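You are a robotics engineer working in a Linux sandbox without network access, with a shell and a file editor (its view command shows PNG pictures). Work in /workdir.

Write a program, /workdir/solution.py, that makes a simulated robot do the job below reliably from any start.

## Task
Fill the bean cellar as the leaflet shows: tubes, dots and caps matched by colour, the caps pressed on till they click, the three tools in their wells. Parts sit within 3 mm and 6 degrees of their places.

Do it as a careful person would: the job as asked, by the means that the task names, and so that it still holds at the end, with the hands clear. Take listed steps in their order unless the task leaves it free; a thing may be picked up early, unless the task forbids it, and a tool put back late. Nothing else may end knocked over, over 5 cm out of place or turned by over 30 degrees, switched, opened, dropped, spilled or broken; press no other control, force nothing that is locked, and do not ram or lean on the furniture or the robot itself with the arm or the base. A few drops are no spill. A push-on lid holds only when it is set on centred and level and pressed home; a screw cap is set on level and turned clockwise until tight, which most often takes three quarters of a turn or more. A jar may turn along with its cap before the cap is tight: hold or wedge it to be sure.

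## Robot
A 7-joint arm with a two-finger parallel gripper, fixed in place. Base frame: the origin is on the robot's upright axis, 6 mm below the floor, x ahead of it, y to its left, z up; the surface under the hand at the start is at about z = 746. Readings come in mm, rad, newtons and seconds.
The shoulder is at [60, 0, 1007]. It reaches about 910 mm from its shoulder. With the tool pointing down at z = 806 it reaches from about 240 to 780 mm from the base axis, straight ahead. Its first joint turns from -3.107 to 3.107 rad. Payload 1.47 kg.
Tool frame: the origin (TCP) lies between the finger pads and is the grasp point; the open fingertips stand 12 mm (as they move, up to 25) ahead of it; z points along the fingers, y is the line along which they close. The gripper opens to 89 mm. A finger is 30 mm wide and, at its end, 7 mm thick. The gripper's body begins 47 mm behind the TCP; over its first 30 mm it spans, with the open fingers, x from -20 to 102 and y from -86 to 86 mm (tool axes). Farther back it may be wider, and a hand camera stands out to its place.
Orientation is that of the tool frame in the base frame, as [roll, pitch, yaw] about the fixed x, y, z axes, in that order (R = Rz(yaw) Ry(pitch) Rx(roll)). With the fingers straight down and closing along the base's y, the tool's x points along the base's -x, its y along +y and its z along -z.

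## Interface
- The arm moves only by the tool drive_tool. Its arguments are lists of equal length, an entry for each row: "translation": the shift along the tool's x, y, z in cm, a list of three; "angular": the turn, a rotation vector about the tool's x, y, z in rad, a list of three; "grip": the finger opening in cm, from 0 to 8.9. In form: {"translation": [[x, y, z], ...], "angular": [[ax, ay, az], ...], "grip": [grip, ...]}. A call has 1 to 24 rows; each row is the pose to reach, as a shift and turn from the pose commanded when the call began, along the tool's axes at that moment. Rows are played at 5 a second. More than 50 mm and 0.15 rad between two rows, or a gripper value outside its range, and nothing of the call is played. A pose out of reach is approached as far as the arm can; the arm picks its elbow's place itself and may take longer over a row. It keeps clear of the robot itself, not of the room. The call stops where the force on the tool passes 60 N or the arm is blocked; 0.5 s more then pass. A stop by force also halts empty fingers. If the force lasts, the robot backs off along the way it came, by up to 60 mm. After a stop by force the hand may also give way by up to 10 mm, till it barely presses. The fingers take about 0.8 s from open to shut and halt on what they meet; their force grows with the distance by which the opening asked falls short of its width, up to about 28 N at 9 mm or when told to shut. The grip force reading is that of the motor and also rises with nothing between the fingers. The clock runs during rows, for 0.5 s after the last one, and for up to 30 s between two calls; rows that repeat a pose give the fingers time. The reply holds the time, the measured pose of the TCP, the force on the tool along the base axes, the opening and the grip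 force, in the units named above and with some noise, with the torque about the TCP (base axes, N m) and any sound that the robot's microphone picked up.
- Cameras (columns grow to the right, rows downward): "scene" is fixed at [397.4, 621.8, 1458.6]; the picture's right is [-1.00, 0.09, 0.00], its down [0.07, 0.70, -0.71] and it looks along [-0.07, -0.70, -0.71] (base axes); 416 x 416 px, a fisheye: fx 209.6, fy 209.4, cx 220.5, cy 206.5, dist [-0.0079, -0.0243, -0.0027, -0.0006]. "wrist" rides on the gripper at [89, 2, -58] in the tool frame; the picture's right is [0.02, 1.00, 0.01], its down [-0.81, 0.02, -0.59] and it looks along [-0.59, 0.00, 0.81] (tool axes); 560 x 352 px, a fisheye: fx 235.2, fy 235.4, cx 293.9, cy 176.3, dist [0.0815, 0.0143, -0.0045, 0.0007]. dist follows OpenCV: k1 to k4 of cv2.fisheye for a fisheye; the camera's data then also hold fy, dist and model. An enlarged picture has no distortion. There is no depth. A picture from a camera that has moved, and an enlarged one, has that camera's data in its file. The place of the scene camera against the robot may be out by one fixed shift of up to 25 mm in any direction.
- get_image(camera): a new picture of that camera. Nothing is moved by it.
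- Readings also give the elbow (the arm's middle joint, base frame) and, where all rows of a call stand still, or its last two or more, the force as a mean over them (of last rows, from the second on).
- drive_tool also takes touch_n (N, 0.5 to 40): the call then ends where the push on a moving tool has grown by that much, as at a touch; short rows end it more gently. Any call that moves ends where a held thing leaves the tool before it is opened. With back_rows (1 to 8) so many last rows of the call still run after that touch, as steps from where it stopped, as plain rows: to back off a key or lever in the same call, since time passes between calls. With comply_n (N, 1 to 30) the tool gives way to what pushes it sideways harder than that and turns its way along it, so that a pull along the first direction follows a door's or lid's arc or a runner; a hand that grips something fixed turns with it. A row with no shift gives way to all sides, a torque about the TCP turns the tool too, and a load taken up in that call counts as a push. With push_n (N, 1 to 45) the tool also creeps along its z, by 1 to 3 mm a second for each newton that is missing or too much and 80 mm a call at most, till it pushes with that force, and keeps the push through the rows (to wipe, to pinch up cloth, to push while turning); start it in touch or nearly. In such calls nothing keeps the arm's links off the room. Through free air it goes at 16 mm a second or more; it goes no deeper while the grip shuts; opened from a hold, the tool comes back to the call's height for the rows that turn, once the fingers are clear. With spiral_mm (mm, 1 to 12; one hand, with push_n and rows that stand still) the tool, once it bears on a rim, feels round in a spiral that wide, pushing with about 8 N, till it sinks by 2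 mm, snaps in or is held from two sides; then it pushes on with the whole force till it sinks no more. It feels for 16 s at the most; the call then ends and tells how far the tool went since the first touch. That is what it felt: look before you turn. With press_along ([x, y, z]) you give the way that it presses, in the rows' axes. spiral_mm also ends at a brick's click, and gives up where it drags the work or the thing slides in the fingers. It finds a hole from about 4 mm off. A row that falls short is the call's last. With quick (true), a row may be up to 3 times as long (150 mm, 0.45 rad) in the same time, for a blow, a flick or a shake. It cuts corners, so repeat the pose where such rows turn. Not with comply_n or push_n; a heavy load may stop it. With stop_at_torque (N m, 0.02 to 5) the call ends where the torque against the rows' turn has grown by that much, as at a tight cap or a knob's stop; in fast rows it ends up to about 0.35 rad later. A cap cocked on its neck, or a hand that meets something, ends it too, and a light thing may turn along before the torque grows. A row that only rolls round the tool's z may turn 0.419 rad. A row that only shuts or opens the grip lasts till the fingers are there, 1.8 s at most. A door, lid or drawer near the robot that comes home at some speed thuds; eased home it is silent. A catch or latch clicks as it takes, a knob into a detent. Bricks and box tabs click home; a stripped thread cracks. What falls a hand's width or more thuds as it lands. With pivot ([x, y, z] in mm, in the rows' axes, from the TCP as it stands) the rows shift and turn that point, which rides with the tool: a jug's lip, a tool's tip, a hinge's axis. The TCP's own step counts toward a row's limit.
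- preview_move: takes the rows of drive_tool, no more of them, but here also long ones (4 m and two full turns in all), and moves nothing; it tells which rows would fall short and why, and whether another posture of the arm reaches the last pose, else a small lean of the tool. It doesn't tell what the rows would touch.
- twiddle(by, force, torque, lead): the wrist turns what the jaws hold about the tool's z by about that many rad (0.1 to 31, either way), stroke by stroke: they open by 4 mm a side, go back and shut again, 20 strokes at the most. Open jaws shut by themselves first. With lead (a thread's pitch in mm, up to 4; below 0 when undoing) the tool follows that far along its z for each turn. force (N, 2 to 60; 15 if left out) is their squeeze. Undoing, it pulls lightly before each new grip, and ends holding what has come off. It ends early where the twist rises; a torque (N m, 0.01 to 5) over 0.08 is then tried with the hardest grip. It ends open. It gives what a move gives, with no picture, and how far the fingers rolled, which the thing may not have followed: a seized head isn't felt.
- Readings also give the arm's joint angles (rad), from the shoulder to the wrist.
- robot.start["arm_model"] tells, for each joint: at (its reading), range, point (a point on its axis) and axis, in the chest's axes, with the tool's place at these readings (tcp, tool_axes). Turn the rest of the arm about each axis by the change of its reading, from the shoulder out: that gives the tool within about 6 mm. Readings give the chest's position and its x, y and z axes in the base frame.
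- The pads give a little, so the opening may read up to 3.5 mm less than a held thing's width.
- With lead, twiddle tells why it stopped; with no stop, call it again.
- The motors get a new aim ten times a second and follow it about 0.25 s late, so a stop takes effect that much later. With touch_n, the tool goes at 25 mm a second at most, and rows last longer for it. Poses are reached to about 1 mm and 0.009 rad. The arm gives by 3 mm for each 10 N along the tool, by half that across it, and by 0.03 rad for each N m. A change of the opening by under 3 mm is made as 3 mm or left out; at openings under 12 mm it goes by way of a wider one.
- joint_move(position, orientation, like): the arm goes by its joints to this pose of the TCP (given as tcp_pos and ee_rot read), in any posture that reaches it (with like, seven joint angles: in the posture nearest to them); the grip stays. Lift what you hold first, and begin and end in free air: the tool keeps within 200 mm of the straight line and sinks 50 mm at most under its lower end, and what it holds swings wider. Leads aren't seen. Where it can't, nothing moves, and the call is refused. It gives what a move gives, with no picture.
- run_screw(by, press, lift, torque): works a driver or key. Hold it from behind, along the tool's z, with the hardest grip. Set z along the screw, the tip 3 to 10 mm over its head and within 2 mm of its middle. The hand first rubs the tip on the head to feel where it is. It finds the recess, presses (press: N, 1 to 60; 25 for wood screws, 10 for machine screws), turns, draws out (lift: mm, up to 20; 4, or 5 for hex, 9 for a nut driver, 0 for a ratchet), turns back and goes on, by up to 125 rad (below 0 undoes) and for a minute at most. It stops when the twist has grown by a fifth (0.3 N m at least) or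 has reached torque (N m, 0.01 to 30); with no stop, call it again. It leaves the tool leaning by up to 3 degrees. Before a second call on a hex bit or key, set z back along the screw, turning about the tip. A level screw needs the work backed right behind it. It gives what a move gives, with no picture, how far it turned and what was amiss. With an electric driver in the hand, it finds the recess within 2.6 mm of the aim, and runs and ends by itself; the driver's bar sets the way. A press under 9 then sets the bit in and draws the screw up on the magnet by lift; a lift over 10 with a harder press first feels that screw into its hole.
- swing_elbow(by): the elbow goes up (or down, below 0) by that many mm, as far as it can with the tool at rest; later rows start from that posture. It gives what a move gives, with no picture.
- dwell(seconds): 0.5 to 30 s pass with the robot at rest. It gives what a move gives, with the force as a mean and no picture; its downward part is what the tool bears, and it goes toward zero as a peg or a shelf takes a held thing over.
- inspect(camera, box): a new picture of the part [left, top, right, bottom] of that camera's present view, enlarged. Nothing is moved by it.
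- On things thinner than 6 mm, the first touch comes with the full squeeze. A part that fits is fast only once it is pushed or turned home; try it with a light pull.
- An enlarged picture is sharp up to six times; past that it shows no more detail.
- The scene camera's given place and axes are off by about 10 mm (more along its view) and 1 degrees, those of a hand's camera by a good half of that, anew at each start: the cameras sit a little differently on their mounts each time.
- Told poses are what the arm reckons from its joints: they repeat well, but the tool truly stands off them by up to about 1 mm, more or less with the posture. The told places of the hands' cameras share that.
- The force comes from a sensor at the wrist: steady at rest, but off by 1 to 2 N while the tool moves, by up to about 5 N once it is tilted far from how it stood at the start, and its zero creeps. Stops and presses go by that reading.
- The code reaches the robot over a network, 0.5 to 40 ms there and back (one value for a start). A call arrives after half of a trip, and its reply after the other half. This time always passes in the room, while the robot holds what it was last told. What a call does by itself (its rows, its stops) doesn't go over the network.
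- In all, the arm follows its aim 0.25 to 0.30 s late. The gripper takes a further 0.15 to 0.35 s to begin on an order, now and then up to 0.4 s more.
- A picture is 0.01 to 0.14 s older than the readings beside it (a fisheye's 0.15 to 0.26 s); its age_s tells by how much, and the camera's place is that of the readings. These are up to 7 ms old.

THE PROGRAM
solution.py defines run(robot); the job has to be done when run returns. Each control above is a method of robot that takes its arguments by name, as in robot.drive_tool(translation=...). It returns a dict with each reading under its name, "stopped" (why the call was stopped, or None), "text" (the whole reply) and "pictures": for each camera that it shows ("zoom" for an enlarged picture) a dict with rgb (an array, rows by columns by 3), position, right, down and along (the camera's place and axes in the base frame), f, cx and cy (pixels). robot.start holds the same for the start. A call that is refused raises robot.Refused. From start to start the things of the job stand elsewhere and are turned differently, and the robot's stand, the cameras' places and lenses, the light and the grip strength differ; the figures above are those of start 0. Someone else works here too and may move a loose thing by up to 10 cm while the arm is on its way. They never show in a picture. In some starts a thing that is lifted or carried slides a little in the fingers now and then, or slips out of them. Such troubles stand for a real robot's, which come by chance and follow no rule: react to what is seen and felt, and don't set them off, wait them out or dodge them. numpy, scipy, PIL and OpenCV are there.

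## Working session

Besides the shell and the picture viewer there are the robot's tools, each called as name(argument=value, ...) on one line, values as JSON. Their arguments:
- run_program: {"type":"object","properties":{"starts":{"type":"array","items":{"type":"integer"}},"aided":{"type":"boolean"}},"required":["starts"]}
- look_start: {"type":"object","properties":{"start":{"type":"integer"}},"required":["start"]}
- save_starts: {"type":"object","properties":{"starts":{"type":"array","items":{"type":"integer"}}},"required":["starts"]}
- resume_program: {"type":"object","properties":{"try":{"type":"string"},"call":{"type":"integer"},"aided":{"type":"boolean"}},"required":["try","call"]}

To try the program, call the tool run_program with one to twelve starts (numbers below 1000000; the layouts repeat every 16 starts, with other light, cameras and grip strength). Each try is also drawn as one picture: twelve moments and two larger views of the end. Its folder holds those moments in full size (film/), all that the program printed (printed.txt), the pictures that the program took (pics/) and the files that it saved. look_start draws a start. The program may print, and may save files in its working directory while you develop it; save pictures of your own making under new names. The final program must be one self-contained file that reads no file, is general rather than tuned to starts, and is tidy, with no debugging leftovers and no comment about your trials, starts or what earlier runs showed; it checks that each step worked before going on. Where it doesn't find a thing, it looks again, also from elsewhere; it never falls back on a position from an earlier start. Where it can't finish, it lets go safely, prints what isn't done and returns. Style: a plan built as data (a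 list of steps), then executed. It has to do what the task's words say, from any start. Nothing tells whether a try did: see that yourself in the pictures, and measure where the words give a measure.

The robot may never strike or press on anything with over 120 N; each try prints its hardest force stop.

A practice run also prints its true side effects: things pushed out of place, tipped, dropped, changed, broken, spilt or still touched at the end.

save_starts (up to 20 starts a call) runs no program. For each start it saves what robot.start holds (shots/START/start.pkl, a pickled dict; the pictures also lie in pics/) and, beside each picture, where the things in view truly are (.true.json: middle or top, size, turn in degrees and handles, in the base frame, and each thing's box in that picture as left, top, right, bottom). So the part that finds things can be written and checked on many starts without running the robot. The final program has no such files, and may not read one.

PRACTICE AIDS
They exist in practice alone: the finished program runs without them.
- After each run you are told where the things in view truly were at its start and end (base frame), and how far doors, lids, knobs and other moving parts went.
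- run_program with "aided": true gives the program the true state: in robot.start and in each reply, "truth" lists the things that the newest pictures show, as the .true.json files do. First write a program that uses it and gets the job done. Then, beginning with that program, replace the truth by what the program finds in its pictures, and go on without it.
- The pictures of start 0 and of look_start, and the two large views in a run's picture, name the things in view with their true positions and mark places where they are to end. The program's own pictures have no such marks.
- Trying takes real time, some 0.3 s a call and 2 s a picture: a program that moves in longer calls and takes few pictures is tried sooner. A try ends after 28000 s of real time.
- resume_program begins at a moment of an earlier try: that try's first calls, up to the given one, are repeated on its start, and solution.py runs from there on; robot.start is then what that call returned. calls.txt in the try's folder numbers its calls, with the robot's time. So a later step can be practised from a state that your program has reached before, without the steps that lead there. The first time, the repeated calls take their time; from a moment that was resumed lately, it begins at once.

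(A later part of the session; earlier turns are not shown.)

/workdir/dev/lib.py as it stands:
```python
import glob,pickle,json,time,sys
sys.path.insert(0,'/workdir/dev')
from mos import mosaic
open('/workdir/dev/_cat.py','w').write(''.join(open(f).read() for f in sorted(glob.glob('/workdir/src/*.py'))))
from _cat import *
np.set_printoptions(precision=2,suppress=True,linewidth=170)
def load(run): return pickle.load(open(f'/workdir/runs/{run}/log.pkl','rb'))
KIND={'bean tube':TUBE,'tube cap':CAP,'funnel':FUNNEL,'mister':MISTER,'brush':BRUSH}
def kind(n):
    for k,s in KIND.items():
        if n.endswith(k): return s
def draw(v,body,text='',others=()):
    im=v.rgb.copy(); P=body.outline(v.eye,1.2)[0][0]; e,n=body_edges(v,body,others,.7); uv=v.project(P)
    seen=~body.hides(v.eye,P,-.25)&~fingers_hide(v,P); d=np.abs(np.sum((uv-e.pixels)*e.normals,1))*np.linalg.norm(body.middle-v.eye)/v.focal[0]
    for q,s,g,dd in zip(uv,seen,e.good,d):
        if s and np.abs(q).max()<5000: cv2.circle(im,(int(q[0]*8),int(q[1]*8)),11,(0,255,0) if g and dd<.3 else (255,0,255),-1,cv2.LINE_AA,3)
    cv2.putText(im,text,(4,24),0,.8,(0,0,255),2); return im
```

```bash
cd /workdir && cat src/g_arm* src/h_grasp*
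```

```text
# ---------------------------------------------------------------- the arm

FULL_OPENING = 89.0
MAX_ROWS = 24
WRIST_BEHIND, WRIST_ASIDE = 247.0, 76.0  # from the TCP
FULL_STRETCH = 632.0
FOREARM_RADIUS = 62.0


class Trouble(Exception):
    """A step did not go as planned."""


def stretch(position, axes):
    """The least distance from the shoulder to the wrist at this pose of the tool."""
    flange = position - WRIST_BEHIND * axes[:, 2] - SHOULDER
    along = flange @ axes[:, 2]
    return np.hypot(along, np.linalg.norm(flange - along * axes[:, 2]) - WRIST_ASIDE)


def within_reach(position, axes):
    roll = wrap(np.arctan2(axes[1, 1], axes[0, 1]) + np.pi / 2 - azimuth(position))
    return 190.0 < stretch(position, axes) < FULL_STRETCH and abs(roll) < 2.65


def forearm(position, axes):
    """Points along the forearm from the wrist on, as low as it may lie."""
    flange = position - WRIST_BEHIND * axes[:, 2]
    aside = -heading(azimuth(flange)) - 2 * UP
    wrist = flange + WRIST_ASIDE * unit(aside - (aside @ axes[:, 2]) * axes[:, 2])
    return wrist + np.arange(0, 201, 40)[:, None] * unit(SHOULDER + 100 * UP - wrist)


class Arm:
    """Moves in the base frame, and pictures from the hand's camera."""

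    def __init__(self, robot):
        self.robot = robot
        self.opening = FULL_OPENING
        self.held = None    # the part in the fingers, in the tool's axes
        self.clicked = False
        self.fix = np.zeros(6)
        self.read(robot.start)
        self.lens = robot.start["pictures"]["wrist"]
        view = View(self.lens)
        self.camera_place = (view.eye - self.position) @ self.axes
        self.camera_axes = self.axes.T @ view.axes

    def read(self, reply, commanded=None):
        self.position = np.array(reply["tcp_pos"], float)
        self.axes = Rotation.from_euler("xyz", reply["ee_rot"]).as_matrix()
        self.width = reply["grip_width"]
        self.force = np.array(reply["contact_force"], float)
        self.joints = reply["joint angles"]
        self.clicked |= bool(re.search("heard:.*(snap|click)", reply["text"]))
        if commanded:
            self.track(*commanded)
        else:
            self.aim, self.aim_axes, self.aim_readings = self.position, self.axes, 1
        if self.held and self.width < self.opening + 2:
            self.held = None
            raise Trouble("it slipped out of the fingers")

    def track(self, position, axes):
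        """Rows count from the commanded pose, so that is kept as the aim; free moves pull it to the readings."""
        way = np.linalg.norm(position - self.aim)
        free = way > 3 and np.linalg.norm(self.force) < 6.5
        self.aim_readings = min(self.aim_readings + free, 5)
        gain, error = free / self.aim_readings, self.position - position
        self.aim = position + free * np.clip(max(way / 300, np.linalg.norm(error) - 1), gain, 1) * error
        self.aim_axes = turn(gain * Rotation.from_matrix(self.axes @ axes.T).as_rotvec()) @ axes

    def in_hand(self):
        return self.held.moved(self.axes, self.position)

    def hold(self, body):
        self.held = body.moved(self.axes.T, -self.position @ self.axes)

    def play(self, poses, **options):
        """Run through the poses; tells whether the last one was reached without a stop."""
        for first in range(0, len(poses), MAX_ROWS):
            rows = poses[first:first + MAX_ROWS]
            reply = self.robot.drive_tool(
                translation=[((p - self.aim) @ self.aim_axes / 10).tolist() for p, _ in rows],
                angular=[Rotation.from_matrix(self.aim_axes.T @ a).as_rotvec().tolist() for _, a in rows],
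                grip=[float(self.opening) / 10] * len(rows), **options)
            arrived = not reply["stopped"] and "out of reach" not in reply["text"]
            self.read(reply, rows[-1] if arrived and "push_n" not in options else None)
            if not arrived:
                return False
        return True

    def line(self, position, axes=None, step=30.0, rest=0, **options):
        """Go straight, at most step mm a row, and stay there for rest more rows."""
        rotvec = Rotation.from_matrix((self.aim_axes if axes is None else axes) @ self.aim_axes.T).as_rotvec()
        count = int(np.ceil(max(np.linalg.norm(position - self.aim) / step, np.linalg.norm(rotvec) / 0.1, 1)))
        poses = [(self.aim + share * (position - self.aim), turn(share * rotvec) @ self.aim_axes)
                 for share in np.arange(1, count + 1) / count]
        return self.play(poses + poses[-1:] * rest, **options)

    def feel_to(self, position, axes=None, rest=2):
        """Go straight and slowly to a pose, on a way that should be free."""
        arrived = self.line(position, axes, step=5.0, rest=rest, touch_n=5)
        if not arrived and np.linalg.norm(self.position - position) > 3:
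            raise Trouble("something was in the way")

    def rise(self, z, **options):
        return self.aim[2] >= z or self.line(at_height(self.aim, z), **options)

    def travel(self, position, axes, rest=2):
        """Go round the shoulder, rolling the wrist the way that its range allows and drawing in where needed."""
        def coordinates(place, frame):
            roll, pitch, yaw = Rotation.from_matrix(frame).as_euler("xyz")
            return np.array([azimuth(place), radius(place), place[2],
                             roll % (2 * np.pi), pitch, wrap(yaw - azimuth(place))])

        start = coordinates(self.aim, self.aim_axes)
        change = coordinates(position, axes) - start
        rolling = np.hypot(abs(change[0] + change[5]) + abs(change[3]), change[4])
        for inward in (0, 40, 80, 130, 180):
            length = np.linalg.norm([change[0] * max(start[1], radius(position)),
                                     abs(change[1]) + np.pi * inward, change[2]])
            count = int(np.ceil(max(length / 42, rolling / 0.13, 1)))
            shares = np.cumsum([0.3, 0.7] + [1.0] * (count - 1) + [0.7, 0.3]) / (count + 1)
            way = start + shares[:, None] * change
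            way[:, 1] -= inward * np.sin(np.pi * shares)
            poses = [(polar(*c[:3]), Rotation.from_euler("xyz", [c[3], c[4], c[5] + c[0]]).as_matrix()) for c in way]
            stretches = [stretch(*pose) for pose in poses]
            if max(stretches) < max(FULL_STRETCH, stretches[0] + 1, stretches[-1] + 1):
                break
        return self.play(poses + poses[-1:] * rest)

    def unwind(self, position, axes):
        """Go to a high pose by the joints, with the elbow up and the wrist rolled the short way."""
        angles = Rotation.from_matrix(axes).as_euler("xyz")
        like = [azimuth(position), 0.0, 0.0, 1.8, 0.0, 1.3, -wrap(angles[2] - azimuth(position))]
        self.read(self.robot.joint_move(position=position.tolist(), orientation=angles.tolist(),
                                        like=[float(angle) for angle in like]))

    def set_opening(self, opening):
        self.opening = np.clip(opening, 0.0, FULL_OPENING)
        self.play([(self.aim, self.aim_axes)] * 2)

    def eye_at(self, position, axes):
        return position + axes @ self.camera_place

    def facing_pose(self, target, axes, distance):
        """The tool's pose that has the target at this distance, in the free part of the picture."""
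        return target - axes @ (distance * self.camera_axes @ (0.0, -0.15, 0.99) + self.camera_place), axes

    def snapshot(self):
        return self.view_of(self.robot.get_image(camera="wrist")["pictures"]["wrist"])

    def close_up(self, points):
        """An enlarged picture of the part of the view that holds these points."""
        right, down, along = (self.axes @ self.camera_axes).T
        view = View({**self.lens, "position": self.eye_at(self.position, self.axes),
                     "right": right, "down": down, "along": along}, self.fix)
        pixels = view.project(points)
        low = np.clip(pixels.min(0) - 10, 0, view.size - 40)
        high = np.clip(pixels.max(0) + 10, low + 40, view.size)
        box = [int(value) for value in (*low, *high)]
        return self.view_of(self.robot.inspect(camera="wrist", box=box)["pictures"]["zoom"])

    def view_of(self, picture):
        fingers = box_corners(hand_boxes(self.width)[[0, 1, 2, 4, 5, 6]]) @ self.axes.T + self.position
        return View({**picture, "hand": (self.position, self.axes, self.width)}, self.fix).without(fingers)


# ---------------------------------------------------------------- grasps

CARRY_HEIGHT = 230.0    # of the TCP over the table
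LEAN_LIMIT = 0.3        # a part that leans less than this stands, upright or on its head
UPRIGHT_TILTS = (0.0, 0.1, -0.15, 0.2, 0.3, 0.4, 0.5, 0.6, 0.7)
LYING_TILTS = (-0.4, -0.25, 0.0, 0.3, 0.6, 0.8, 0.95)
INVERTED_TILTS = (1.0, 0.85, -0.4, -0.25)
ROLLS = np.arange(-2.4, 2.41, 0.15)


@dataclass(frozen=True, eq=False)
class Grasp:
    """How to take a part."""
    axes: np.ndarray    # of the tool
    offset: np.ndarray  # of the TCP from the part's foot
    width: float        # of the part between the pads
    opening: float      # of the fingers on their way to it
    cost: float

    def held(self, body):
        """The part in the tool's axes."""
        return replace(body, foot=-self.offset @ self.axes, axis=body.axis @ self.axes)


def upright_grasp(body, yaw, tilt):
    axes = body.frame @ tool_axes(yaw, tilt)
    width = body.scale * body.shape.width
    tips = body.scale * body.shape.grip_from
    aside = np.clip((body.scale * body.shape.grip_at - tips) * np.sin(tilt), -8, 8)
    if body.shape is CAP:
        aside = np.clip(40 * tilt, -6, 6)
    tips += (15 - abs(aside)) * abs(np.sin(tilt))
    return axes, tips * body.axis - axes @ (-aside, 0.0, fingertip_reach(width)), width


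def fallen_grasp(body, height, axes):
    """The pads' lower corners go past the axis at this height, as far as the ground allows."""
    width = 2 * body.scale * body.shape.radius_at(height + np.array([-4, 0, 4])).max()
    steep, aslant = -axes[2, 2], axes[2, 0]
    depth = body.at(height)[2] - body.bottom - 2.5
    bite = np.clip(depth / (steep + abs(aslant)), 3, 10)
    aside = (15 - bite) * np.clip(aslant / 0.25, -1, 1)
    return axes, body.at(height) - body.foot - axes @ (-aside, 0.0, fingertip_reach(width) - bite), width


def grasps(body):
    """The ways to take a part as it stands or lies, the plainest first."""
    bearing = azimuth(body.foot)
    if body.lean < LEAN_LIMIT:
        ways = [(upright_grasp(body, bearing + roll, tilt), abs(roll) + 30 * abs(tilt))
                for roll in ROLLS for tilt in UPRIGHT_TILTS]
    elif body.lean > np.pi - LEAN_LIMIT:
        height, frame = min(14, body.shape.height / 3), swing(UP, -body.axis)
        ways = [(fallen_grasp(body, height, frame @ tool_axes(bearing + roll, tilt)), 3 * abs(roll) + 8 * rank)
                for roll in ROLLS for rank, tilt in enumerate(INVERTED_TILTS)]
    else:
        along = np.arctan2(body.axis[1], body.axis[0])
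        ways = [(fallen_grasp(body, height, tool_axes(yaw, tilt)), 10 * abs(tilt) + 4 * rank)
                for rank, height in enumerate(body.shape.grip_lying)
                for yaw in (along, along + np.pi) for tilt in LYING_TILTS]
    return sorted((Grasp(axes, offset, width, width + 2 * gap, cost + 1.5 * (7 - gap))
                   for (axes, offset, width), cost in ways for gap in (7.0, 4.0)), key=lambda grasp: grasp.cost)


def upright_tilt(held):
    """The tool's tilt at which a held part stands upright."""
    return np.arctan2(held.axis[0], -held.axis[2])


class Surroundings:
    """What the hand has to keep clear of: the table with its boards, and points on things."""

    def __init__(self, table_z, points):
        self.table_z, self.points = table_z, points

    def room(self, position, axes, opening):
        """The least distance of hand and forearm from anything, on the straight way down to a pose."""
        boxes = hand_boxes(opening)
        corners = box_corners(boxes) @ axes.T + position
        low, high = corners.min((0, 1)) - 10, corners.max((0, 1)) + 10
        near = self.points[np.all((self.points > low) & (self.points < high), 1)]
        local = (near - position - np.array([0, 15, 30, 50])[:, None, None] * UP) @ axes
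        hand_room = box_distance(local, boxes).min(initial=corners[8:, :, 2].min() - self.table_z - 5)
        bone = forearm(position, axes)
        arm_room = min(cdist(bone, self.points).min(), bone[0, 2] - self.table_z - 20) - FOREARM_RADIUS
        return min(hand_room, arm_room)

    def cost(self, position, axes, opening):
        """How awkward a pose is; endless where it is out of reach or the hand would hit something."""
        if not all(within_reach(at_height(position, z), axes) for z in (position[2], self.table_z + CARRY_HEIGHT)):
            return np.inf
        room = self.room(position, axes, opening)
        return 5 * max(0, 4 - room) + max(0, 10 - room) if room > -4 else np.inf
```

```bash
cd /workdir && cat src/i_scene*
```

```text
# ---------------------------------------------------------------- the plan


@dataclass(frozen=True)
class Step:
    """Put one part in its place: by the dot of its colour, or in a well."""
    shape: Shape
    colour: str = None
    well: int = None

    @property
    def tube(self):
        return Step(TUBE, self.colour)

    def __str__(self):
        return f"{self.colour} {self.shape.name}" if self.colour else self.shape.name


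# One stage for each picture of the leaflet; within a stage the order is free.
STAGES = [
    [Step(TUBE, "red"), Step(TUBE, "orange"), Step(TUBE, "yellow")],
    [Step(TUBE, "green"), Step(TUBE, "blue"), Step(TUBE, "purple")],
    [Step(CAP, "red"), Step(CAP, "orange"), Step(CAP, "yellow")],
    [Step(CAP, "green"), Step(CAP, "blue"), Step(CAP, "purple")],
    [Step(FUNNEL, well=0)],
    [Step(MISTER, well=1)],
    [Step(BRUSH, well=2)],
]
PLAN = [step for stage in STAGES for step in stage]
MAX_ATTEMPTS = 10

WELL_DEPTH = 28.0       # at scale 1, as the next three
CAP_OVERLAP = 12.0
BOARD_HEIGHT = 16.0
RESTING_HEIGHTS = (0.0, 5.0, BOARD_HEIGHT, 40.0)  # on the table, in a board's well, on a board, on the block
CLEAR_HEIGHT = 122.0    # over the table; no part reaches this high
SURVEY_HEIGHT = 315.0   # of the TCP
SURVEY_STATIONS = ((-0.85, 380), (-0.35, 380), (0.15, 380), (0.6, 380), (1.05, 380),  # bearing from the block's,
                   (0.9, 590), (0.6, 590), (0.25, 590), (-0.2, 590), (-0.6, 590))     # distance from the shoulder
SIDE_LOOKS = ((0, 0), (1.2, 0), (-1.2, 0), (2.3, 0), (-2.3, 0), (0, 1.0), (0.8, 1.0), (-0.8, 1.0))  # roll, tilt
DOWNWARD_TILT = 0.57    # of the tool, for the camera to look down
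PRESS_FORCE = 47.0
DETOUR = 100.0          # cost of having to put a part down and take it anew


# ---------------------------------------------------------------- knowing where things are


class Scene:
    """What is known of the table, and the looks that keep it up to date."""

    def __init__(self, arm):
        self.arm = arm
        self.block = self.leaflet = None
        self.holes = {}     # colour -> its hole in the block's drawing
        self.bodies = {}    # step -> its part, where that is known to stand
        self.homes = {}     # step -> a point on which its part has stood upright
        self.lost = {}      # step -> where its part was missed
        self.hues = dict(zip(COLOURS, range(6)))  # colour -> its hue in this light

    def height(self, over_table):
        return (self.block.table_z if self.block else ROUGH_TABLE_Z) + over_table

    def others(self, *steps):
        return [body for step, body in self.bodies.items() if step not in steps]

    def hiders(self, *steps):
        return self.others(*steps) + ([self.arm.in_hand()] if self.arm.held else [])

    def surroundings(self, *steps):
        top = self.block.point(lattice(np.linspace(-140, 140, 36), np.linspace(-57.5, 57.5, 12)))
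        things = filter(None, [self.leaflet, *self.others(*steps)])
        return Surroundings(self.height(0), np.vstack([top] + [thing.skin() for thing in things]))

    def hidden(self, pose, points, *steps):
        """The share of the points that the other parts hide from the camera at this pose."""
        eye = self.arm.eye_at(*pose)
        return np.mean(np.any([body.hides(eye, points, 2.0) for body in self.others(*steps)], 0))

    def seat(self, step):
        """The part of a step as it is to end."""
        scale = self.block.scale
        foot = self.block.point(self.holes[step.colour] if step.colour else WELLS[step.well])
        lift = TUBE.height - CAP_OVERLAP if step.shape is CAP else 0.0
        return Body(step.shape, scale, foot + scale * (lift - WELL_DEPTH) * UP, hue=self.hues.get(step.colour))

    def seated(self, step):
        """Whether the part is in its place; a cap may still have to be pressed down."""
        if step not in self.bodies or self.bodies[step].lean > 0.1:
            return False
        error = self.bodies[step].middle - self.seat(step).middle
        return np.hypot(*error[:2]) < 3 and -3 < error[2] < (9 if step.shape is CAP else 3)

    # -- getting about

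    def go(self, position, axes):
        """Travel at height; the arm's posture is set anew where it has wound itself up."""
        arm = self.arm
        arm.rise(self.height(CARRY_HEIGHT))
        if abs(arm.joints[2]) > (2.2 if arm.held else 1.3) or not arm.travel(position, axes):
            arm.rise(self.height(SURVEY_HEIGHT))
            arm.unwind(polar(azimuth(position), 480, self.height(SURVEY_HEIGHT)), axes)
            if not arm.travel(position, axes):
                raise Trouble("the arm did not get there")

    def go_over(self, position, axes):
        """Travel above everything and come down to a pose that is clear of it all."""
        self.go(at_height(position, max(self.height(CARRY_HEIGHT), position[2])), axes)
        if self.arm.aim[2] > position[2] + 3 and not self.arm.line(position, rest=2):
            raise Trouble("the way down was blocked")

    def face(self, point, distance):
        """Turn the camera on a point, from above where the arm reaches that far."""
        for tilt in (DOWNWARD_TILT, 0.3, 0.8, 1.0, 0.0):
            position, axes = self.arm.facing_pose(point, tool_axes(azimuth(point), tilt), distance)
            if within_reach(position, axes) and radius(position) < 680:
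                return self.go_over(position, axes)
        raise Trouble("it is out of sight")

    def viewpoints(self, step, body):
        """Poses for slanting looks at a part from different sides, the freest first."""
        surroundings, poses = self.surroundings(), []
        lowest = self.height(CARRY_HEIGHT if self.arm.held else CLEAR_HEIGHT + 45)
        for roll, tilt in SIDE_LOOKS:
            position, axes = self.arm.facing_pose(body.middle, tool_axes(azimuth(body.middle) + roll, tilt), 210)
            pose = at_height(position, max(position[2], lowest)), axes
            if surroundings.cost(*pose, FULL_OPENING) == 0:
                poses.append(pose)
        return sorted(poses, key=lambda pose: round(self.hidden(pose, body.skin(), step), 1))

    # -- the block

    def find_block(self):
        arm = self.arm
        bearing = azimuth(arm.position)
        block = spot_block(View(arm.lens), at_height(arm.position, self.height(40)), 560)
        arm.rise(self.height(330))
        arm.unwind(polar(bearing, 460, self.height(340)), tool_axes(bearing, 0.3))
        bearings = sorted(np.arange(-1.8, 1.9, 0.45), key=lambda angle: abs(angle - bearing))
        while True:
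            if block:
                self.face(block.top, 300)
                view = arm.close_up(block.rim())
                block = spot_block(view, block.top, 220)
                if block and fit_block(view, block, OPENINGS, (0, 1, 3, 4), (4, 2))[2] > 0.6:
                    return block, view
            if not bearings:
                raise Trouble("the block was not found")
            bearing = bearings.pop(0)
            self.go(polar(bearing, 480, self.height(340)), tool_axes(bearing, DOWNWARD_TILT))
            block = spot_block(arm.snapshot(), at_height(arm.position, self.height(40)), 450)

    def study_block(self):
        """Look at the block from many sides, which also tells how the camera sits on the hand."""
        arm = self.arm
        block, view = self.find_block()
        views = [view]
        for roll, tilt, distance, along in ((1.4, 0.0, 280, -30), (2.4, 0.0, 190, 50), (0.5, 0.0, 190, -50),
                                            (-1.0, 0.0, 190, 50), (-2.4, 0.0, 190, -50), (-1.4, 0.5, 300, 0)):
            axes = tool_axes(azimuth(block.top) + roll, tilt)
            pose = arm.facing_pose(block.point((along, 0)), axes, distance)
            if within_reach(*pose) and arm.travel(*pose):
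                views.append(arm.close_up(block.rim()))
        sightings = []
        for view in views:
            seen = spot_block(view, block.top, 220)
            if seen:
                sightings.append((view.picture, fit_block(view, seen, OPENINGS, (0, 1, 3, 4), (4, 2))[1]))
        fix, block, _ = calibrate(sightings, block)
        sightings = [(v.picture, block_edges(View(v.picture, fix), block, OPENINGS, 1.5)) for v in views]
        fix, block, misfit = calibrate(sightings, block)
        if misfit > 1.0 or len(views) < 4:
            raise Trouble("the views of the block do not agree")
        arm.fix, self.block = fix, block
        views = [View(view.picture, fix) for view in views]
        hues = [hue_of([(view, block.point(dot[None])) for view in views]) for dot in DOTS]
        self.holes = dict(zip(colour_names(hues), HOLES))

    def shift_block(self, block):
        """Note the block's new place; what sits in it has gone along."""
        axes = turn((block.yaw - self.block.yaw) * UP)
        for step in filter(self.seated, PLAN):
            self.bodies[step] = self.bodies[step].moved(axes, block.top - axes @ self.block.top)
        self.block = block

    def follow_block(self, view, guess=None):
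        """Measure the block anew by the dots and holes that show; tells whether that worked."""
        guess, hiders = guess or self.block, self.hiders()
        marks = [i for i, mark in enumerate(guess.point(MARKS)[:, None])
                 if view.shows(view.project(mark))[0] and not any(b.hides(view.eye, mark, 3.0)[0] for b in hiders)]
        if len(marks) < 2:
            return False
        free = (0, 1, 3) if np.ptp(MARKS[marks, 0]) > 120 else (0, 1)
        block, _, share = fit_block(view, guess, marks, free, (4, 2, 1.2))
        if share > 0.6:
            self.shift_block(block)
        return share > 0.6

    def refind_block(self):
        for distance in (330, 400):
            self.face(self.block.top, distance)
            if self.follow_block(self.arm.close_up(self.block.rim())):
                return
            guess = spot_block(self.arm.snapshot(), self.block.top, 300)
            if guess and self.follow_block(self.arm.close_up(guess.rim()), replace(guess, scale=self.block.scale)):
                return
        raise Trouble("the block is not where it was")

    # -- the parts

    def scan(self, stations, height, ground):
        """A survey from (bearing, distance) stations, and those points on the ground that are worth searching."""
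        views = []
        for bearing, distance in stations:
            self.go(polar(bearing, np.clip(distance, 340, 620), self.height(height)), tool_axes(bearing, DOWNWARD_TILT))
            views.append(self.arm.snapshot())
        self.leaflet = self.leaflet or find_leaflet(views, self.block)
        return Survey(views, self.others()), ground[~self.leaflet.covers(ground)] if self.leaflet else ground

    def scan_table(self, aside=0.0):
        middle = azimuth(self.block.top)
        ground = lattice(np.arange(-900, 1000, 5), np.arange(-900, 900, 5), [self.height(0)])
        inside = (np.abs(radius(ground.T) - 560) < 320) & (np.abs(wrap(azimuth(ground.T) - middle)) < 1.3)
        stations = [(middle + (1 + aside) * offset - aside, distance) for offset, distance in SURVEY_STATIONS]
        return self.scan(stations, SURVEY_HEIGHT, ground[inside])

    def scan_round(self, point):
        bearing, distance = azimuth(point), np.clip(radius(point) - 40, 400, 600)
        stations = [(bearing + aside / distance, distance + out) for aside, out in ((-120, 20), (0, -90), (120, 20))]
        offsets = lattice(np.arange(-200, 201, 5), np.arange(-200, 201, 5), [0])
        ground = at_height(point, self.height(0)) + offsets[np.linalg.norm(offsets, axis=1) < 200]
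        return self.scan(stations, CARRY_HEIGHT, ground)

    def survey(self):
        survey, ground = self.scan_table()
        for shape in (CAP, FUNNEL, TUBE, MISTER, BRUSH):
            steps = [step for step in PLAN if step.shape is shape]
            trials = Body(shape, self.block.scale, ground + (BOARD_HEIGHT if shape is CAP else 2.5) * UP)
            polished = [survey.polish(body, False) for _, body in survey.search(trials, len(steps) + 2)]
            found = [body for _, body in best_distinct(polished, len(steps), 20)]
            hues = [survey.hue(body) for body in found]
            if shape.tinted and found:
                steps = [Step(shape, colour) for colour in colour_names(hues)]
            for step, body, hue in zip(steps, found, hues):
                if shape is CAP and hue_gap(hue, self.hues[step.colour]) < 0.7:
                    self.hues[step.colour] = hue
                self.bodies[step] = replace(body, hue=self.hues.get(step.colour))

    def examine(self, step, guesses, view=None):
        """Measure a part close up, near one of the guesses; tells whether it is there."""
        view = view or self.arm.close_up(np.vstack([guess.skin() for guess in guesses]))
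        hiders = self.hiders(step) + [self.block]
        body, match = max((locate(view, guess, hiders) for guess in guesses), key=lambda fit: fit[1])
        if match < 0.42:
            self.bodies.pop(step, None)
            self.lost.setdefault(step, guesses[0].middle)
            return False
        self.bodies[step] = body
        levels = [self.seat(step).foot[2]] if self.seated(step) else self.height(body.scale * np.array(RESTING_HEIGHTS))
        fits = [settle(view, body, level, hiders) for level in levels if abs(level - body.bottom) < 9]
        self.bodies[step], _ = max(fits + [(body, match - 0.1)], key=lambda fit: fit[1])
        return True

    def sight(self, step):
        if not self.examine(step, [self.bodies[step]]):
            raise Trouble("it is no longer where it was")
        return self.bodies[step]

    def shows_seated(self, step, view=None):
        return self.examine(step, [self.seat(step)], view) and self.seated(step)

    def verify(self, step):
        """Whether a part is in its place, by a look from here or else from other sides."""
        if self.shows_seated(step):
            return True
        for pose in self.viewpoints(step, self.seat(step))[:3]:
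            self.go_over(*pose)
            if self.shows_seated(step):
                return True
        return False

    def confirm(self, step, guess):
        """Whether looks from two sides agree that a part is near the guess."""
        looks = []
        for pose in self.viewpoints(step, guess)[:3]:
            self.go_over(*pose)
            looks.append(self.examine(step, guess.variants()))
            guess = self.bodies.get(step, guess)
            if looks.count(looks[-1]) == 2:
                break
        return step in self.bodies

    def candidates(self, step, survey, ground):
        """Where a stray part may be, standing, lying or leaning; the likeliest first."""
        model = self.seat(step)
        slope = step.shape.lying_slope
        axes = [UP, -UP, *(np.cos(slope) * heading(np.arange(24) * np.pi / 12) + np.sin(slope) * UP)]
        axes = [axis for axis in axes if angle_between(axis, UP) <= step.shape.max_lean]
        found = []
        for axis, level in itertools.product(axes, (0, BOARD_HEIGHT, 40)):
            found += survey.search(model.resting(ground + model.scale * level * UP, axis), 2)
        found += survey.search(replace(model, foot=np.array([self.seat(other).foot for other in PLAN])), 1)
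        polished = [survey.polish(body, True) for _, body in best_distinct(found, 16, 14)]
        return [body for score, body in best_distinct(polished, 3, 20) if score > 0.1]

    def seek(self, step):
        """Look for a stray part: first round where it was missed, then all over the table."""
        centre = self.lost.get(step, self.arm.position)
        for scan in (lambda: self.scan_round(centre), self.scan_table, lambda: self.scan_table(0.15)):
            if any(self.confirm(step, body) for body in self.candidates(step, *scan())):
                self.lost.pop(step, None)
                return
        raise Trouble("it was not found")
```

```bash
cd /workdir && cat src/j_job*; cat dev/drops.py; cat dev/tr.sh dev/tm.sh dev/showfit.py dev/sub.py
```

```text
# ---------------------------------------------------------------- doing the job


class Job:
    def __init__(self, robot):
        self.arm = Arm(robot)
        self.scene = Scene(self.arm)
        self.done, self.pressed = [], []
        self.attempts = collections.Counter()
        self.holding = None  # the step whose part was taken last
        self.origin = None   # the pose at which it was taken
        self.tried = collections.defaultdict(list)  # step -> poses at which it was tried to take its part

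    # -- taking a part

    def choose_pose(self, step, point, held_point, tilt, opening):
        """The cost and the tool's axes of the best way to bring a point in the tool's axes to a point."""
        scene = self.scene
        surroundings = scene.surroundings(step, step.tube)
        watched = at_height(point, scene.block.top[2]) + np.outer((0, 15, 30), UP)
        options = []
        for yaw in scene.block.yaw + np.arange(24) * np.pi / 12:
            axes = tool_axes(yaw, tilt)
            position = point - axes @ held_point
            roll = abs(wrap(yaw - azimuth(position)))
            cost = surroundings.cost(position, axes, opening) + roll + 4 * max(0, roll - 2.2)
            options.append((cost + 7 * scene.hidden((position, axes), watched, step, step.tube), axes))
        return min(options, key=lambda option: option[0])

    def choose_upright_pose(self, step, foot, held, width):
        """The same for standing a part of this width on a point."""
        tilt = upright_tilt(held)
        return self.choose_pose(step, foot, held.foot, tilt, width + 10) if -1.0 < tilt < 1.35 else (np.inf, None)

    def placing_cost(self, step, held, width):
        """How awkward it is to get a part held like this to its place, if need be by way of a new grasp."""
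        cost, _ = self.choose_upright_pose(step, self.scene.seat(step).foot, held, width)
        if np.isinf(cost) and step in self.scene.homes:
            cost = DETOUR + self.choose_upright_pose(step, self.scene.homes[step], held, width)[0]
        return min(cost, 2 * DETOUR)

    def choose_grasp(self, step):
        """The grasp that is best both where the part is and where it is to go."""
        body, surroundings = self.scene.bodies[step], self.scene.surroundings(step)
        placing, best, best_cost = {}, None, np.inf if self.attempts[step] > 2 else DETOUR / 2
        for grasp in grasps(body):
            if grasp.cost >= best_cost:
                break
            held, position = grasp.held(body), body.foot + grasp.offset
            repeats = sum(np.linalg.norm(place - position) < 15 and axes[:, 0] @ grasp.axes[:, 0] > 0.8
                          for place, axes in self.tried[step])
            cost = grasp.cost + 25 * repeats + surroundings.cost(position, grasp.axes, grasp.opening)
            hold = tuple(np.rint(held.foot))
            if cost < best_cost and hold not in placing:
                placing[hold] = self.placing_cost(step, held, grasp.width)
            if cost < best_cost and cost + placing[hold] < best_cost:
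                best, best_cost = grasp, cost + placing[hold]
        if best is None:
            raise Trouble("there is no good way to take it")
        return best

    def reach_for(self, step, grasp):
        """Bring the open fingers round a part, looking at it on the way and once more there."""
        arm, scene = self.arm, self.scene
        body = scene.bodies[step]
        position = body.foot + grasp.offset
        lowest = (box_corners(hand_boxes(grasp.opening)) @ grasp.axes.T + position)[..., 2].min()
        near = body.top + 12 - lowest
        far = max(scene.height(CLEAR_HEIGHT) - lowest, near)
        arm.rise(scene.height(CARRY_HEIGHT))
        arm.opening = grasp.opening
        scene.go_over(position + far * UP, grasp.axes)
        arm.feel_to(scene.sight(step).foot + grasp.offset + near * UP)
        body = scene.sight(step) if far > near + 30 else scene.bodies[step]
        arm.feel_to(body.foot + grasp.offset)
        if np.linalg.norm(scene.sight(step).middle - body.middle) > 3.5:
            raise Trouble("it has shifted")

    def take(self, step):
        arm, scene = self.arm, self.scene
        grasp = self.choose_grasp(step)
        self.tried[step].append((scene.bodies[step].foot + grasp.offset, grasp.axes))
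        self.reach_for(step, grasp)
        body = scene.bodies.pop(step)
        scene.lost.pop(step, None)
        arm.set_opening(grasp.width - 12)
        if abs(arm.width - grasp.width + 1) > 4:
            arm.set_opening(grasp.opening)
            raise Trouble("the fingers did not close on it")
        if body.lean < 0.02:
            scene.homes.setdefault(step, body.foot)
        self.holding, self.origin, arm.clicked = step, (arm.position, arm.axes), False
        arm.hold(body)
        arm.held = replace(arm.held, foot=arm.held.foot * (1, 0, 1), axis=unit(arm.held.axis * (1, 0, 1)))
        arm.line(arm.aim + 20 * UP, step=7.0)

    def gauge_held(self, view):
        """Measure how the part sits in the fingers, where it may have slid or swivelled."""
        arm, body = self.arm, self.arm.in_hand()
        across = unit(np.cross(body.axis, arm.axes[:, 1]))
        frame = np.column_stack([across, np.cross(body.axis, across), body.axis])
        kept, kept_match = refine(view, body, frame, np.array([0.5, 0.5, 0.15, 1.0, 1.5]), np.full(5, 0.01))
        slides = np.arange(6, body.shape.grip_from - body.shape.height + 6, -1.5)
        nudges = lattice(np.arange(-9, 9.1, 1.5), [0], slides, [0], np.arange(-24, 24.1, 2))
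        slid, slid_match = measure(view, body, frame, nudges, np.array([5, 0.5, 10, 1.0, 10]))
        if max(kept_match, slid_match) < 0.28:
            raise Trouble("it does not show in the fingers")
        slide, swivel = np.linalg.norm(slid.middle - kept.middle), angle_between(slid.axis, kept.axis)
        doubt = min(0.004 * slide + 2 * max(swivel - 0.015, 0), 0.15) if slide > 1.2 else 0.1
        arm.hold(slid if slid_match > kept_match + doubt else kept)

    # -- setting a part down

    def pose_for(self, foot, axes):
        """The pose near these axes at which the held part stands upright on a point."""
        axes = swing(axes @ self.arm.held.axis, UP) @ axes
        return foot - axes @ self.arm.held.foot, axes

    def mouth(self, step):
        """Where the part's foot is as it starts to go in or on."""
        if step.shape is CAP:
            return self.scene.bodies[step.tube].at(TUBE.height)
        return self.scene.seat(step).at(WELL_DEPTH)

    def depth(self, step):
        return self.mouth(step)[2] - self.arm.in_hand().foot[2]

    def hover(self, step):
        """Hold the part upright, high over its place."""
        arm, foot = self.arm, self.scene.seat(step).foot
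        cost, axes = self.choose_upright_pose(step, foot, arm.held, arm.width)
        if not np.isfinite(cost):
            self.put_back()
            raise Trouble("held like this, there is no room for the hand at its place")
        position, axes = self.pose_for(foot, axes)
        self.scene.go(at_height(position, self.scene.height(CARRY_HEIGHT)), axes)

    def carry(self, step):
        """Bring the part to just over its place, after a look at both."""
        arm, scene = self.arm, self.scene
        self.hover(step)
        self.gauge_held(arm.close_up(arm.in_hand().skin()))
        if not scene.follow_block(arm.close_up(scene.block.rim())):
            scene.refind_block()
        if step.shape is CAP and not scene.verify(step.tube):
            self.done.remove(step.tube)
            raise Trouble("its tube is not in place")
        self.hover(step)
        arm.line(*self.pose_for(at_height(self.mouth(step), scene.height(CLEAR_HEIGHT + 8)), arm.aim_axes))
        arm.feel_to(*self.pose_for(self.mouth(step) + 8 * UP, arm.aim_axes))

    def line_up(self, step):
        """Measure the part and its place in one picture."""
        arm, scene = self.arm, self.scene
        around = at_height(self.mouth(step), scene.block.top[2]) + 55 * heading(np.arange(8) * np.pi / 4)
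        view = arm.close_up(np.vstack([arm.in_hand().skin(), around]))
        self.gauge_held(view)
        if step.shape is not CAP:
            scene.follow_block(view)
            return
        tube = scene.bodies[step.tube]
        if not scene.shows_seated(step.tube, view):
            scene.bodies[step.tube] = tube

    def enter(self, step):
        """Tap at the mouth, and in a small ring round it, till the part goes in."""
        arm = self.arm
        ring = heading(np.arctan2(arm.axes[1, 0], arm.axes[0, 0]) + np.array([3, 2, 4, 1, 5, 0]) * np.pi / 3)
        for count, offset in enumerate([np.zeros(3), *(0.8 * ring)]):
            if count % 3 == 0:
                self.line_up(step)
            arm.line(*self.pose_for(self.mouth(step) + offset + 2 * UP, arm.aim_axes))
            arm.line(arm.aim - 10 * UP, step=0.8, touch_n=5 if step.shape is CAP else 2.5)
            if self.depth(step) > 5.5:
                return
            arm.line(arm.aim + 2.5 * UP, rest=2)
        arm.line(*self.pose_for(self.mouth(step), arm.aim_axes))
        arm.play([(arm.aim, arm.aim_axes)] * 3, push_n=8, spiral_mm=4, press_along=(-UP @ arm.aim_axes).tolist())
        if self.depth(step) < 3:
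            raise Trouble("it did not go in")

    def let_go(self):
        """Open the fingers a little and lift them clear; gives the part as it was left."""
        arm, body = self.arm, self.arm.in_hand()
        arm.held = None
        arm.set_opening(arm.width + 10)
        arm.rise(max(body.top + 55, self.scene.height(160)), step=15.0, rest=2)
        return body

    def place(self, step):
        arm, scene = self.arm, self.scene
        self.carry(step)
        self.enter(step)
        full = self.mouth(step)[2] - scene.seat(step).foot[2]
        arm.line(arm.aim - (full - self.depth(step) + 6) * UP, step=1.5, touch_n=8 if step.shape is CAP else 4)
        if self.depth(step) < full / 2:
            raise Trouble("it stuck on the way in")
        self.let_go()
        if not scene.verify(step):
            raise Trouble("it does not sit in its place")
        if arm.clicked:
            self.pressed.append(step)

    def set_down(self, position, axes):
        """Lower the held part from over a pose till it bears on something, and leave it there."""
        arm, scene = self.arm, self.scene
        scene.go(at_height(position, scene.height(CARRY_HEIGHT)), axes)
        if arm.line(position + 8 * UP, step=5.0, touch_n=3):
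            arm.line(position - 30 * UP, step=1.0, touch_n=2)
        scene.examine(self.holding, self.let_go().variants())

    def standing_pose(self):
        """A pose at which the held part stands where it once stood, if there is one."""
        arm, home = self.arm, self.scene.homes.get(self.holding)
        if home is None:
            return None
        cost, axes = self.choose_upright_pose(self.holding, home, arm.held, arm.width)
        return self.pose_for(home, axes) if np.isfinite(cost) else None

    def lying_pose(self):
        """A pose at which the held part lies on its side, on the freest spot that a part has left."""
        held, scene = self.arm.held, self.scene
        surroundings, slope = scene.surroundings(), held.shape.lying_slope
        tilt = upright_tilt(held) - np.sign(upright_tilt(held)) * (np.pi / 2 - slope / 2)
        best, best_cost = None, np.inf
        for home, yaw in itertools.product(scene.homes.values(), np.arange(12) * np.pi / 6):
            ground, axes = at_height(home, scene.height(BOARD_HEIGHT)), tool_axes(yaw, tilt)
            position = held.resting(ground, np.array([np.cos(slope), 0, np.sin(slope)])).middle - axes @ held.middle
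            gap = cdist(held.moved(axes, position).skin()[:, :2], surroundings.points[:, :2]).min()
            cost = surroundings.cost(position, axes, self.arm.width + 10)
            cost += 0.1 * abs(radius(position) - 500) - min(gap, 45)
            if gap > 6 and cost < best_cost:
                best, best_cost = (position, axes), cost
        return best

    def put_back(self):
        """Put the held part down so that it can be taken anew; at worst, as it was taken."""
        self.set_down(*(self.standing_pose() or self.lying_pose() or self.origin))

    def press(self, step):
        """Press a cap with the shut fingers, harder and harder till it clicks."""
        arm, top = self.arm, self.scene.bodies[step].at(CAP.height)
        for tilt in (0.0, 0.1, 0.2, 0.3, 0.45):
            fingertip = np.array([-13.0 if tilt else 0.0, 0.0, fingertip_reach(0.0)])
            cost, axes = self.choose_pose(step, top, fingertip, tilt, 0.0)
            if np.isfinite(cost):
                break
        position = top - axes @ fingertip
        self.scene.go_over(position + 20 * UP, axes)
        arm.set_opening(0.0)
        arm.clicked = False
        if arm.line(position - 8 * UP, step=2.0, touch_n=4):
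            del self.scene.bodies[step]
            raise Trouble("the fingers did not meet the cap")
        spot = arm.position
        while not arm.clicked and arm.force[2] < PRESS_FORCE and spot[2] - arm.aim[2] < 45:
            easing = at_height(spot - arm.position + 0.3 * arm.force, 0.0)
            if not arm.line(arm.aim + easing - (5 if arm.force[2] < 36 else 2.5) * UP, step=2.5):
                break
        arm.line(spot)
        arm.rise(position[2] + 40)
        if not arm.clicked:
            raise Trouble("it did not click")
        self.pressed.append(step)

    # -- the steps

    def perform(self, step):
        """One attempt at a step, from wherever its part now is."""
        arm, scene = self.arm, self.scene
        if arm.held and (self.holding != step or self.attempts[step] % 2 == 1):
            self.put_back()
        if not arm.held and step not in scene.bodies:
            scene.seek(step)
        if not arm.held and not scene.seated(step):
            self.take(step)
        if arm.held:
            self.place(step)
        if step.shape is CAP and step not in self.pressed:
            self.press(step)
        self.done.append(step)

    def look_over(self):
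        """Look at every part once more; a step whose part has left its place is taken up again."""
        scene = self.scene
        scene.refind_block()
        block = scene.block
        side = min(block.yaw - np.pi / 2, block.yaw + np.pi / 2, key=lambda yaw: abs(wrap(yaw - azimuth(block.top))))
        scene.go_over(at_height(block.top + 50 * heading(side), scene.height(190)), tool_axes(side))
        self.done = list(filter(scene.verify, self.done))

    def withdraw(self):
        """Put down what is still held and lift the hand clear."""
        if self.arm.held:
            self.put_back()
        self.arm.rise(self.scene.height(CARRY_HEIGHT + 40))

    def attempt(self, label, action, *arguments):
        """Run an action; tells whether it went without trouble."""
        try:
            action(*arguments)
        except (Trouble, self.arm.robot.Refused) as trouble:
            print(f"{label}: {trouble}")
            return False
        return True

    def remaining(self):
        return [step for step in PLAN if step not in self.done]

    def next_step(self):
        """A step of the first open stage; one that has failed twice waits till the others have had their turn."""
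        for stage in STAGES:
            steps = [step for step in stage if step in self.remaining()]
            if steps:
                step = min(steps, key=lambda step: self.attempts[step] // 2)
                return step if self.attempts[step] < MAX_ATTEMPTS else None
        return None

    def work(self):
        for look in (self.scene.study_block, self.scene.survey):
            if not any(self.attempt("first look", look) for _ in range(3)):
                return
        while step := self.next_step():
            self.attempts[step] += 1
            self.attempt(step, self.perform, step)
            if not self.remaining():
                self.attempt("last look", self.look_over)


def run(robot):
    job = Job(robot)
    job.work()
    job.attempt("withdrawing", job.withdraw)
    left = job.remaining()
    print("Not done: " + ", ".join(map(str, left)) if left else "The bean cellar is filled.")


# ======== random injected drops
class _Rand(dict):
    def get(s, k, d=0):
        if k not in s: s[k] = int(_G['rng'].random() < _P['cap' if 'cap' in k else 'tube' if 'tube' in k else 'tool'])
        return s[k]
_P = dict(cap=.35, tube=.35, tool=.6)
_G['drops'] = _Rand()
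def _drop(s, kw):
    n = len(kw['grip']); k = int(s.rng.integers(0, n - 2)); g = kw['grip'][0]
    T = (kw['translation'] + kw['translation'][-1:] * 4)[:k + 4]; A = (kw['angular'] + kw['angular'][-1:] * 4)[:k + 4]
    s.r.drive_tool(translation=T, angular=A, grip=[g] * k + [min(8.9, g + 2.5)] * 4); _G['n'] += 1
    _ev('DROP ' + str(_G['step']))
    return s.r.drive_tool(translation=[[0, 0, 0]] * 2, angular=[[0, 0, 0]] * 2, grip=[g] * 2)
_Spy.drop = _drop
_init = _Spy.__init__
def _i(s, r): _init(s, r); s.rng = _G['rng'] = np.random.default_rng()
_Spy.__init__ = _i
_gone = set()
_seek0 = Scene.seek
def _seek(sc, step):
    try: return _seek0(sc, step)
    except Trouble as e:
        if 'not found' in str(e): _gone.add(step); print('GONE', step, _G['last'].get(_name(step), {}).get('centre'))
        raise
Scene.seek = _seek
def _remaining(j):
    for s in _rem(j):
        if s not in _gone and (j.attempts[s] >= 7 or _G.get('last', {}).get(_name(s), {}).get('centre', [0, 0, 800])[2] < 700) and not j.arm.held:
            _gone.add(s); t = _G['last'].get(_name(s), {}); print('GIVEUP', _G['n'], s, t.get('centre'), t.get('tilt'))
    return [s for s in _rem(j) if s not in _gone and not (s.shape is CAP and s.tube in _gone)]
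Job.remaining = _remaining
_att = Job.attempt
def _attempt(j, label, action, *a):
    import io, contextlib
    b = io.StringIO()
    with contextlib.redirect_stdout(b): r = _att(j, label, action, *a)
    for l in b.getvalue().splitlines():
        if 'slipped' not in l: print(_G['n'], l[:60])
    return r
Job.attempt = _attempt
#!/bin/bash
awk -F'[][ ]' -v a=$2 -v b=$3 '{ if ($2>=a && $2<=b) print }' /workdir/runs/$1/trace.txt | cut -c1-${4:-180}
#!/bin/bash
# measures, grasps, troubles only
awk -F'[][ ]' -v a=$2 -v b=$3 '{ if ($2>=a && $2<=b) print }' /workdir/runs/$1/trace.txt | grep "measure\|grasp\|TROUBLE\|best\|SET_DOWN\|TOUCH\|MOVED\|reach," | sed -e 's/ [0-9]*s\]/]/' -e 's/measure //' -e 's/ d \[[^]]*\] ax \[[^]]*\]//' -e 's/  */ /g' -e 's/ tcp was.*//' -e 's/stopped in //' | cut -c1-${4:-150}
import sys; sys.path.insert(0,'/workdir/dev')
from lib import *
import pickle
from PIL import Image
SH={s.name:s for s in (TUBE,CAP,FUNNEL,MISTER,BRUSH)}
def dec(e): return Block(*e[1:]) if e[0]=='block' else Body(SH[e[0]],*e[1:])
def picfile(run,n):
    ns=[int(l.split()[0]) for l in open(f'/workdir/runs/{run}/calls.txt') if 'inspect' in l or 'get_image' in l]
    fs=sorted([p for p in glob.glob(f'/workdir/runs/{run}/pics/*.png') if not p.split('/')[-1].startswith('000_')],key=lambda p:int(p.split('/')[-1].split('_')[0]))
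    assert len(ns)==len(fs),(len(ns),len(fs))
    return fs[ns.index(n)]
def fitview(run,f):
    fn=picfile(run,f['n'])
    return View({**f['pic'],'rgb':np.array(Image.open(fn).convert('RGB'))},f['fix'])
if __name__=='__main__':
    ims=[]
    for a in sys.argv[1:]:
        run,ns=a.split(':'); fits=pickle.load(open(f'/workdir/runs/{run}/fits.pkl','rb'))
        for n in ns.split(','):
            raw=n.endswith('r'); n=int(n.rstrip('r'))
            f=[f for f in fits if f['n']==n][-1]; v=fitview(run,f)
            ims.append(v.rgb if raw else draw(v,dec(f['fit']),'%.2f'%f['share'],[dec(o) for o in f['others']]))
    mosaic(ims,'/tmp/m.png',min(len(ims),4),400)
def sub(path, *pairs):
    s=open(path).read()
    for a,b in pairs:
        assert s.count(a)==1,(path,a,s.count(a))
        s=s.replace(a,b)
    open(path,'w').write(s)
def subdef(path, name, new):
    """replace a def (function or method) by name"""
    import re
    s=open(path).read(); L=s.split('\n')
    i=[k for k,l in enumerate(L) if re.match(r'\s*def %s\('%name,l)]; assert len(i)==1,(name,i); i=i[0]
    ind=len(L[i])-len(L[i].lstrip()); j=i+1
    while j<len(L) and (not L[j].strip() or len(L[j])-len(L[j].lstrip())>ind): j+=1
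    k=j
    while not L[k-1].strip(): k-=1
    L[i:(k if new else j)]=new.strip('\n').split('\n') if new else []
    open(path,'w').write('\n'.join(L))
```

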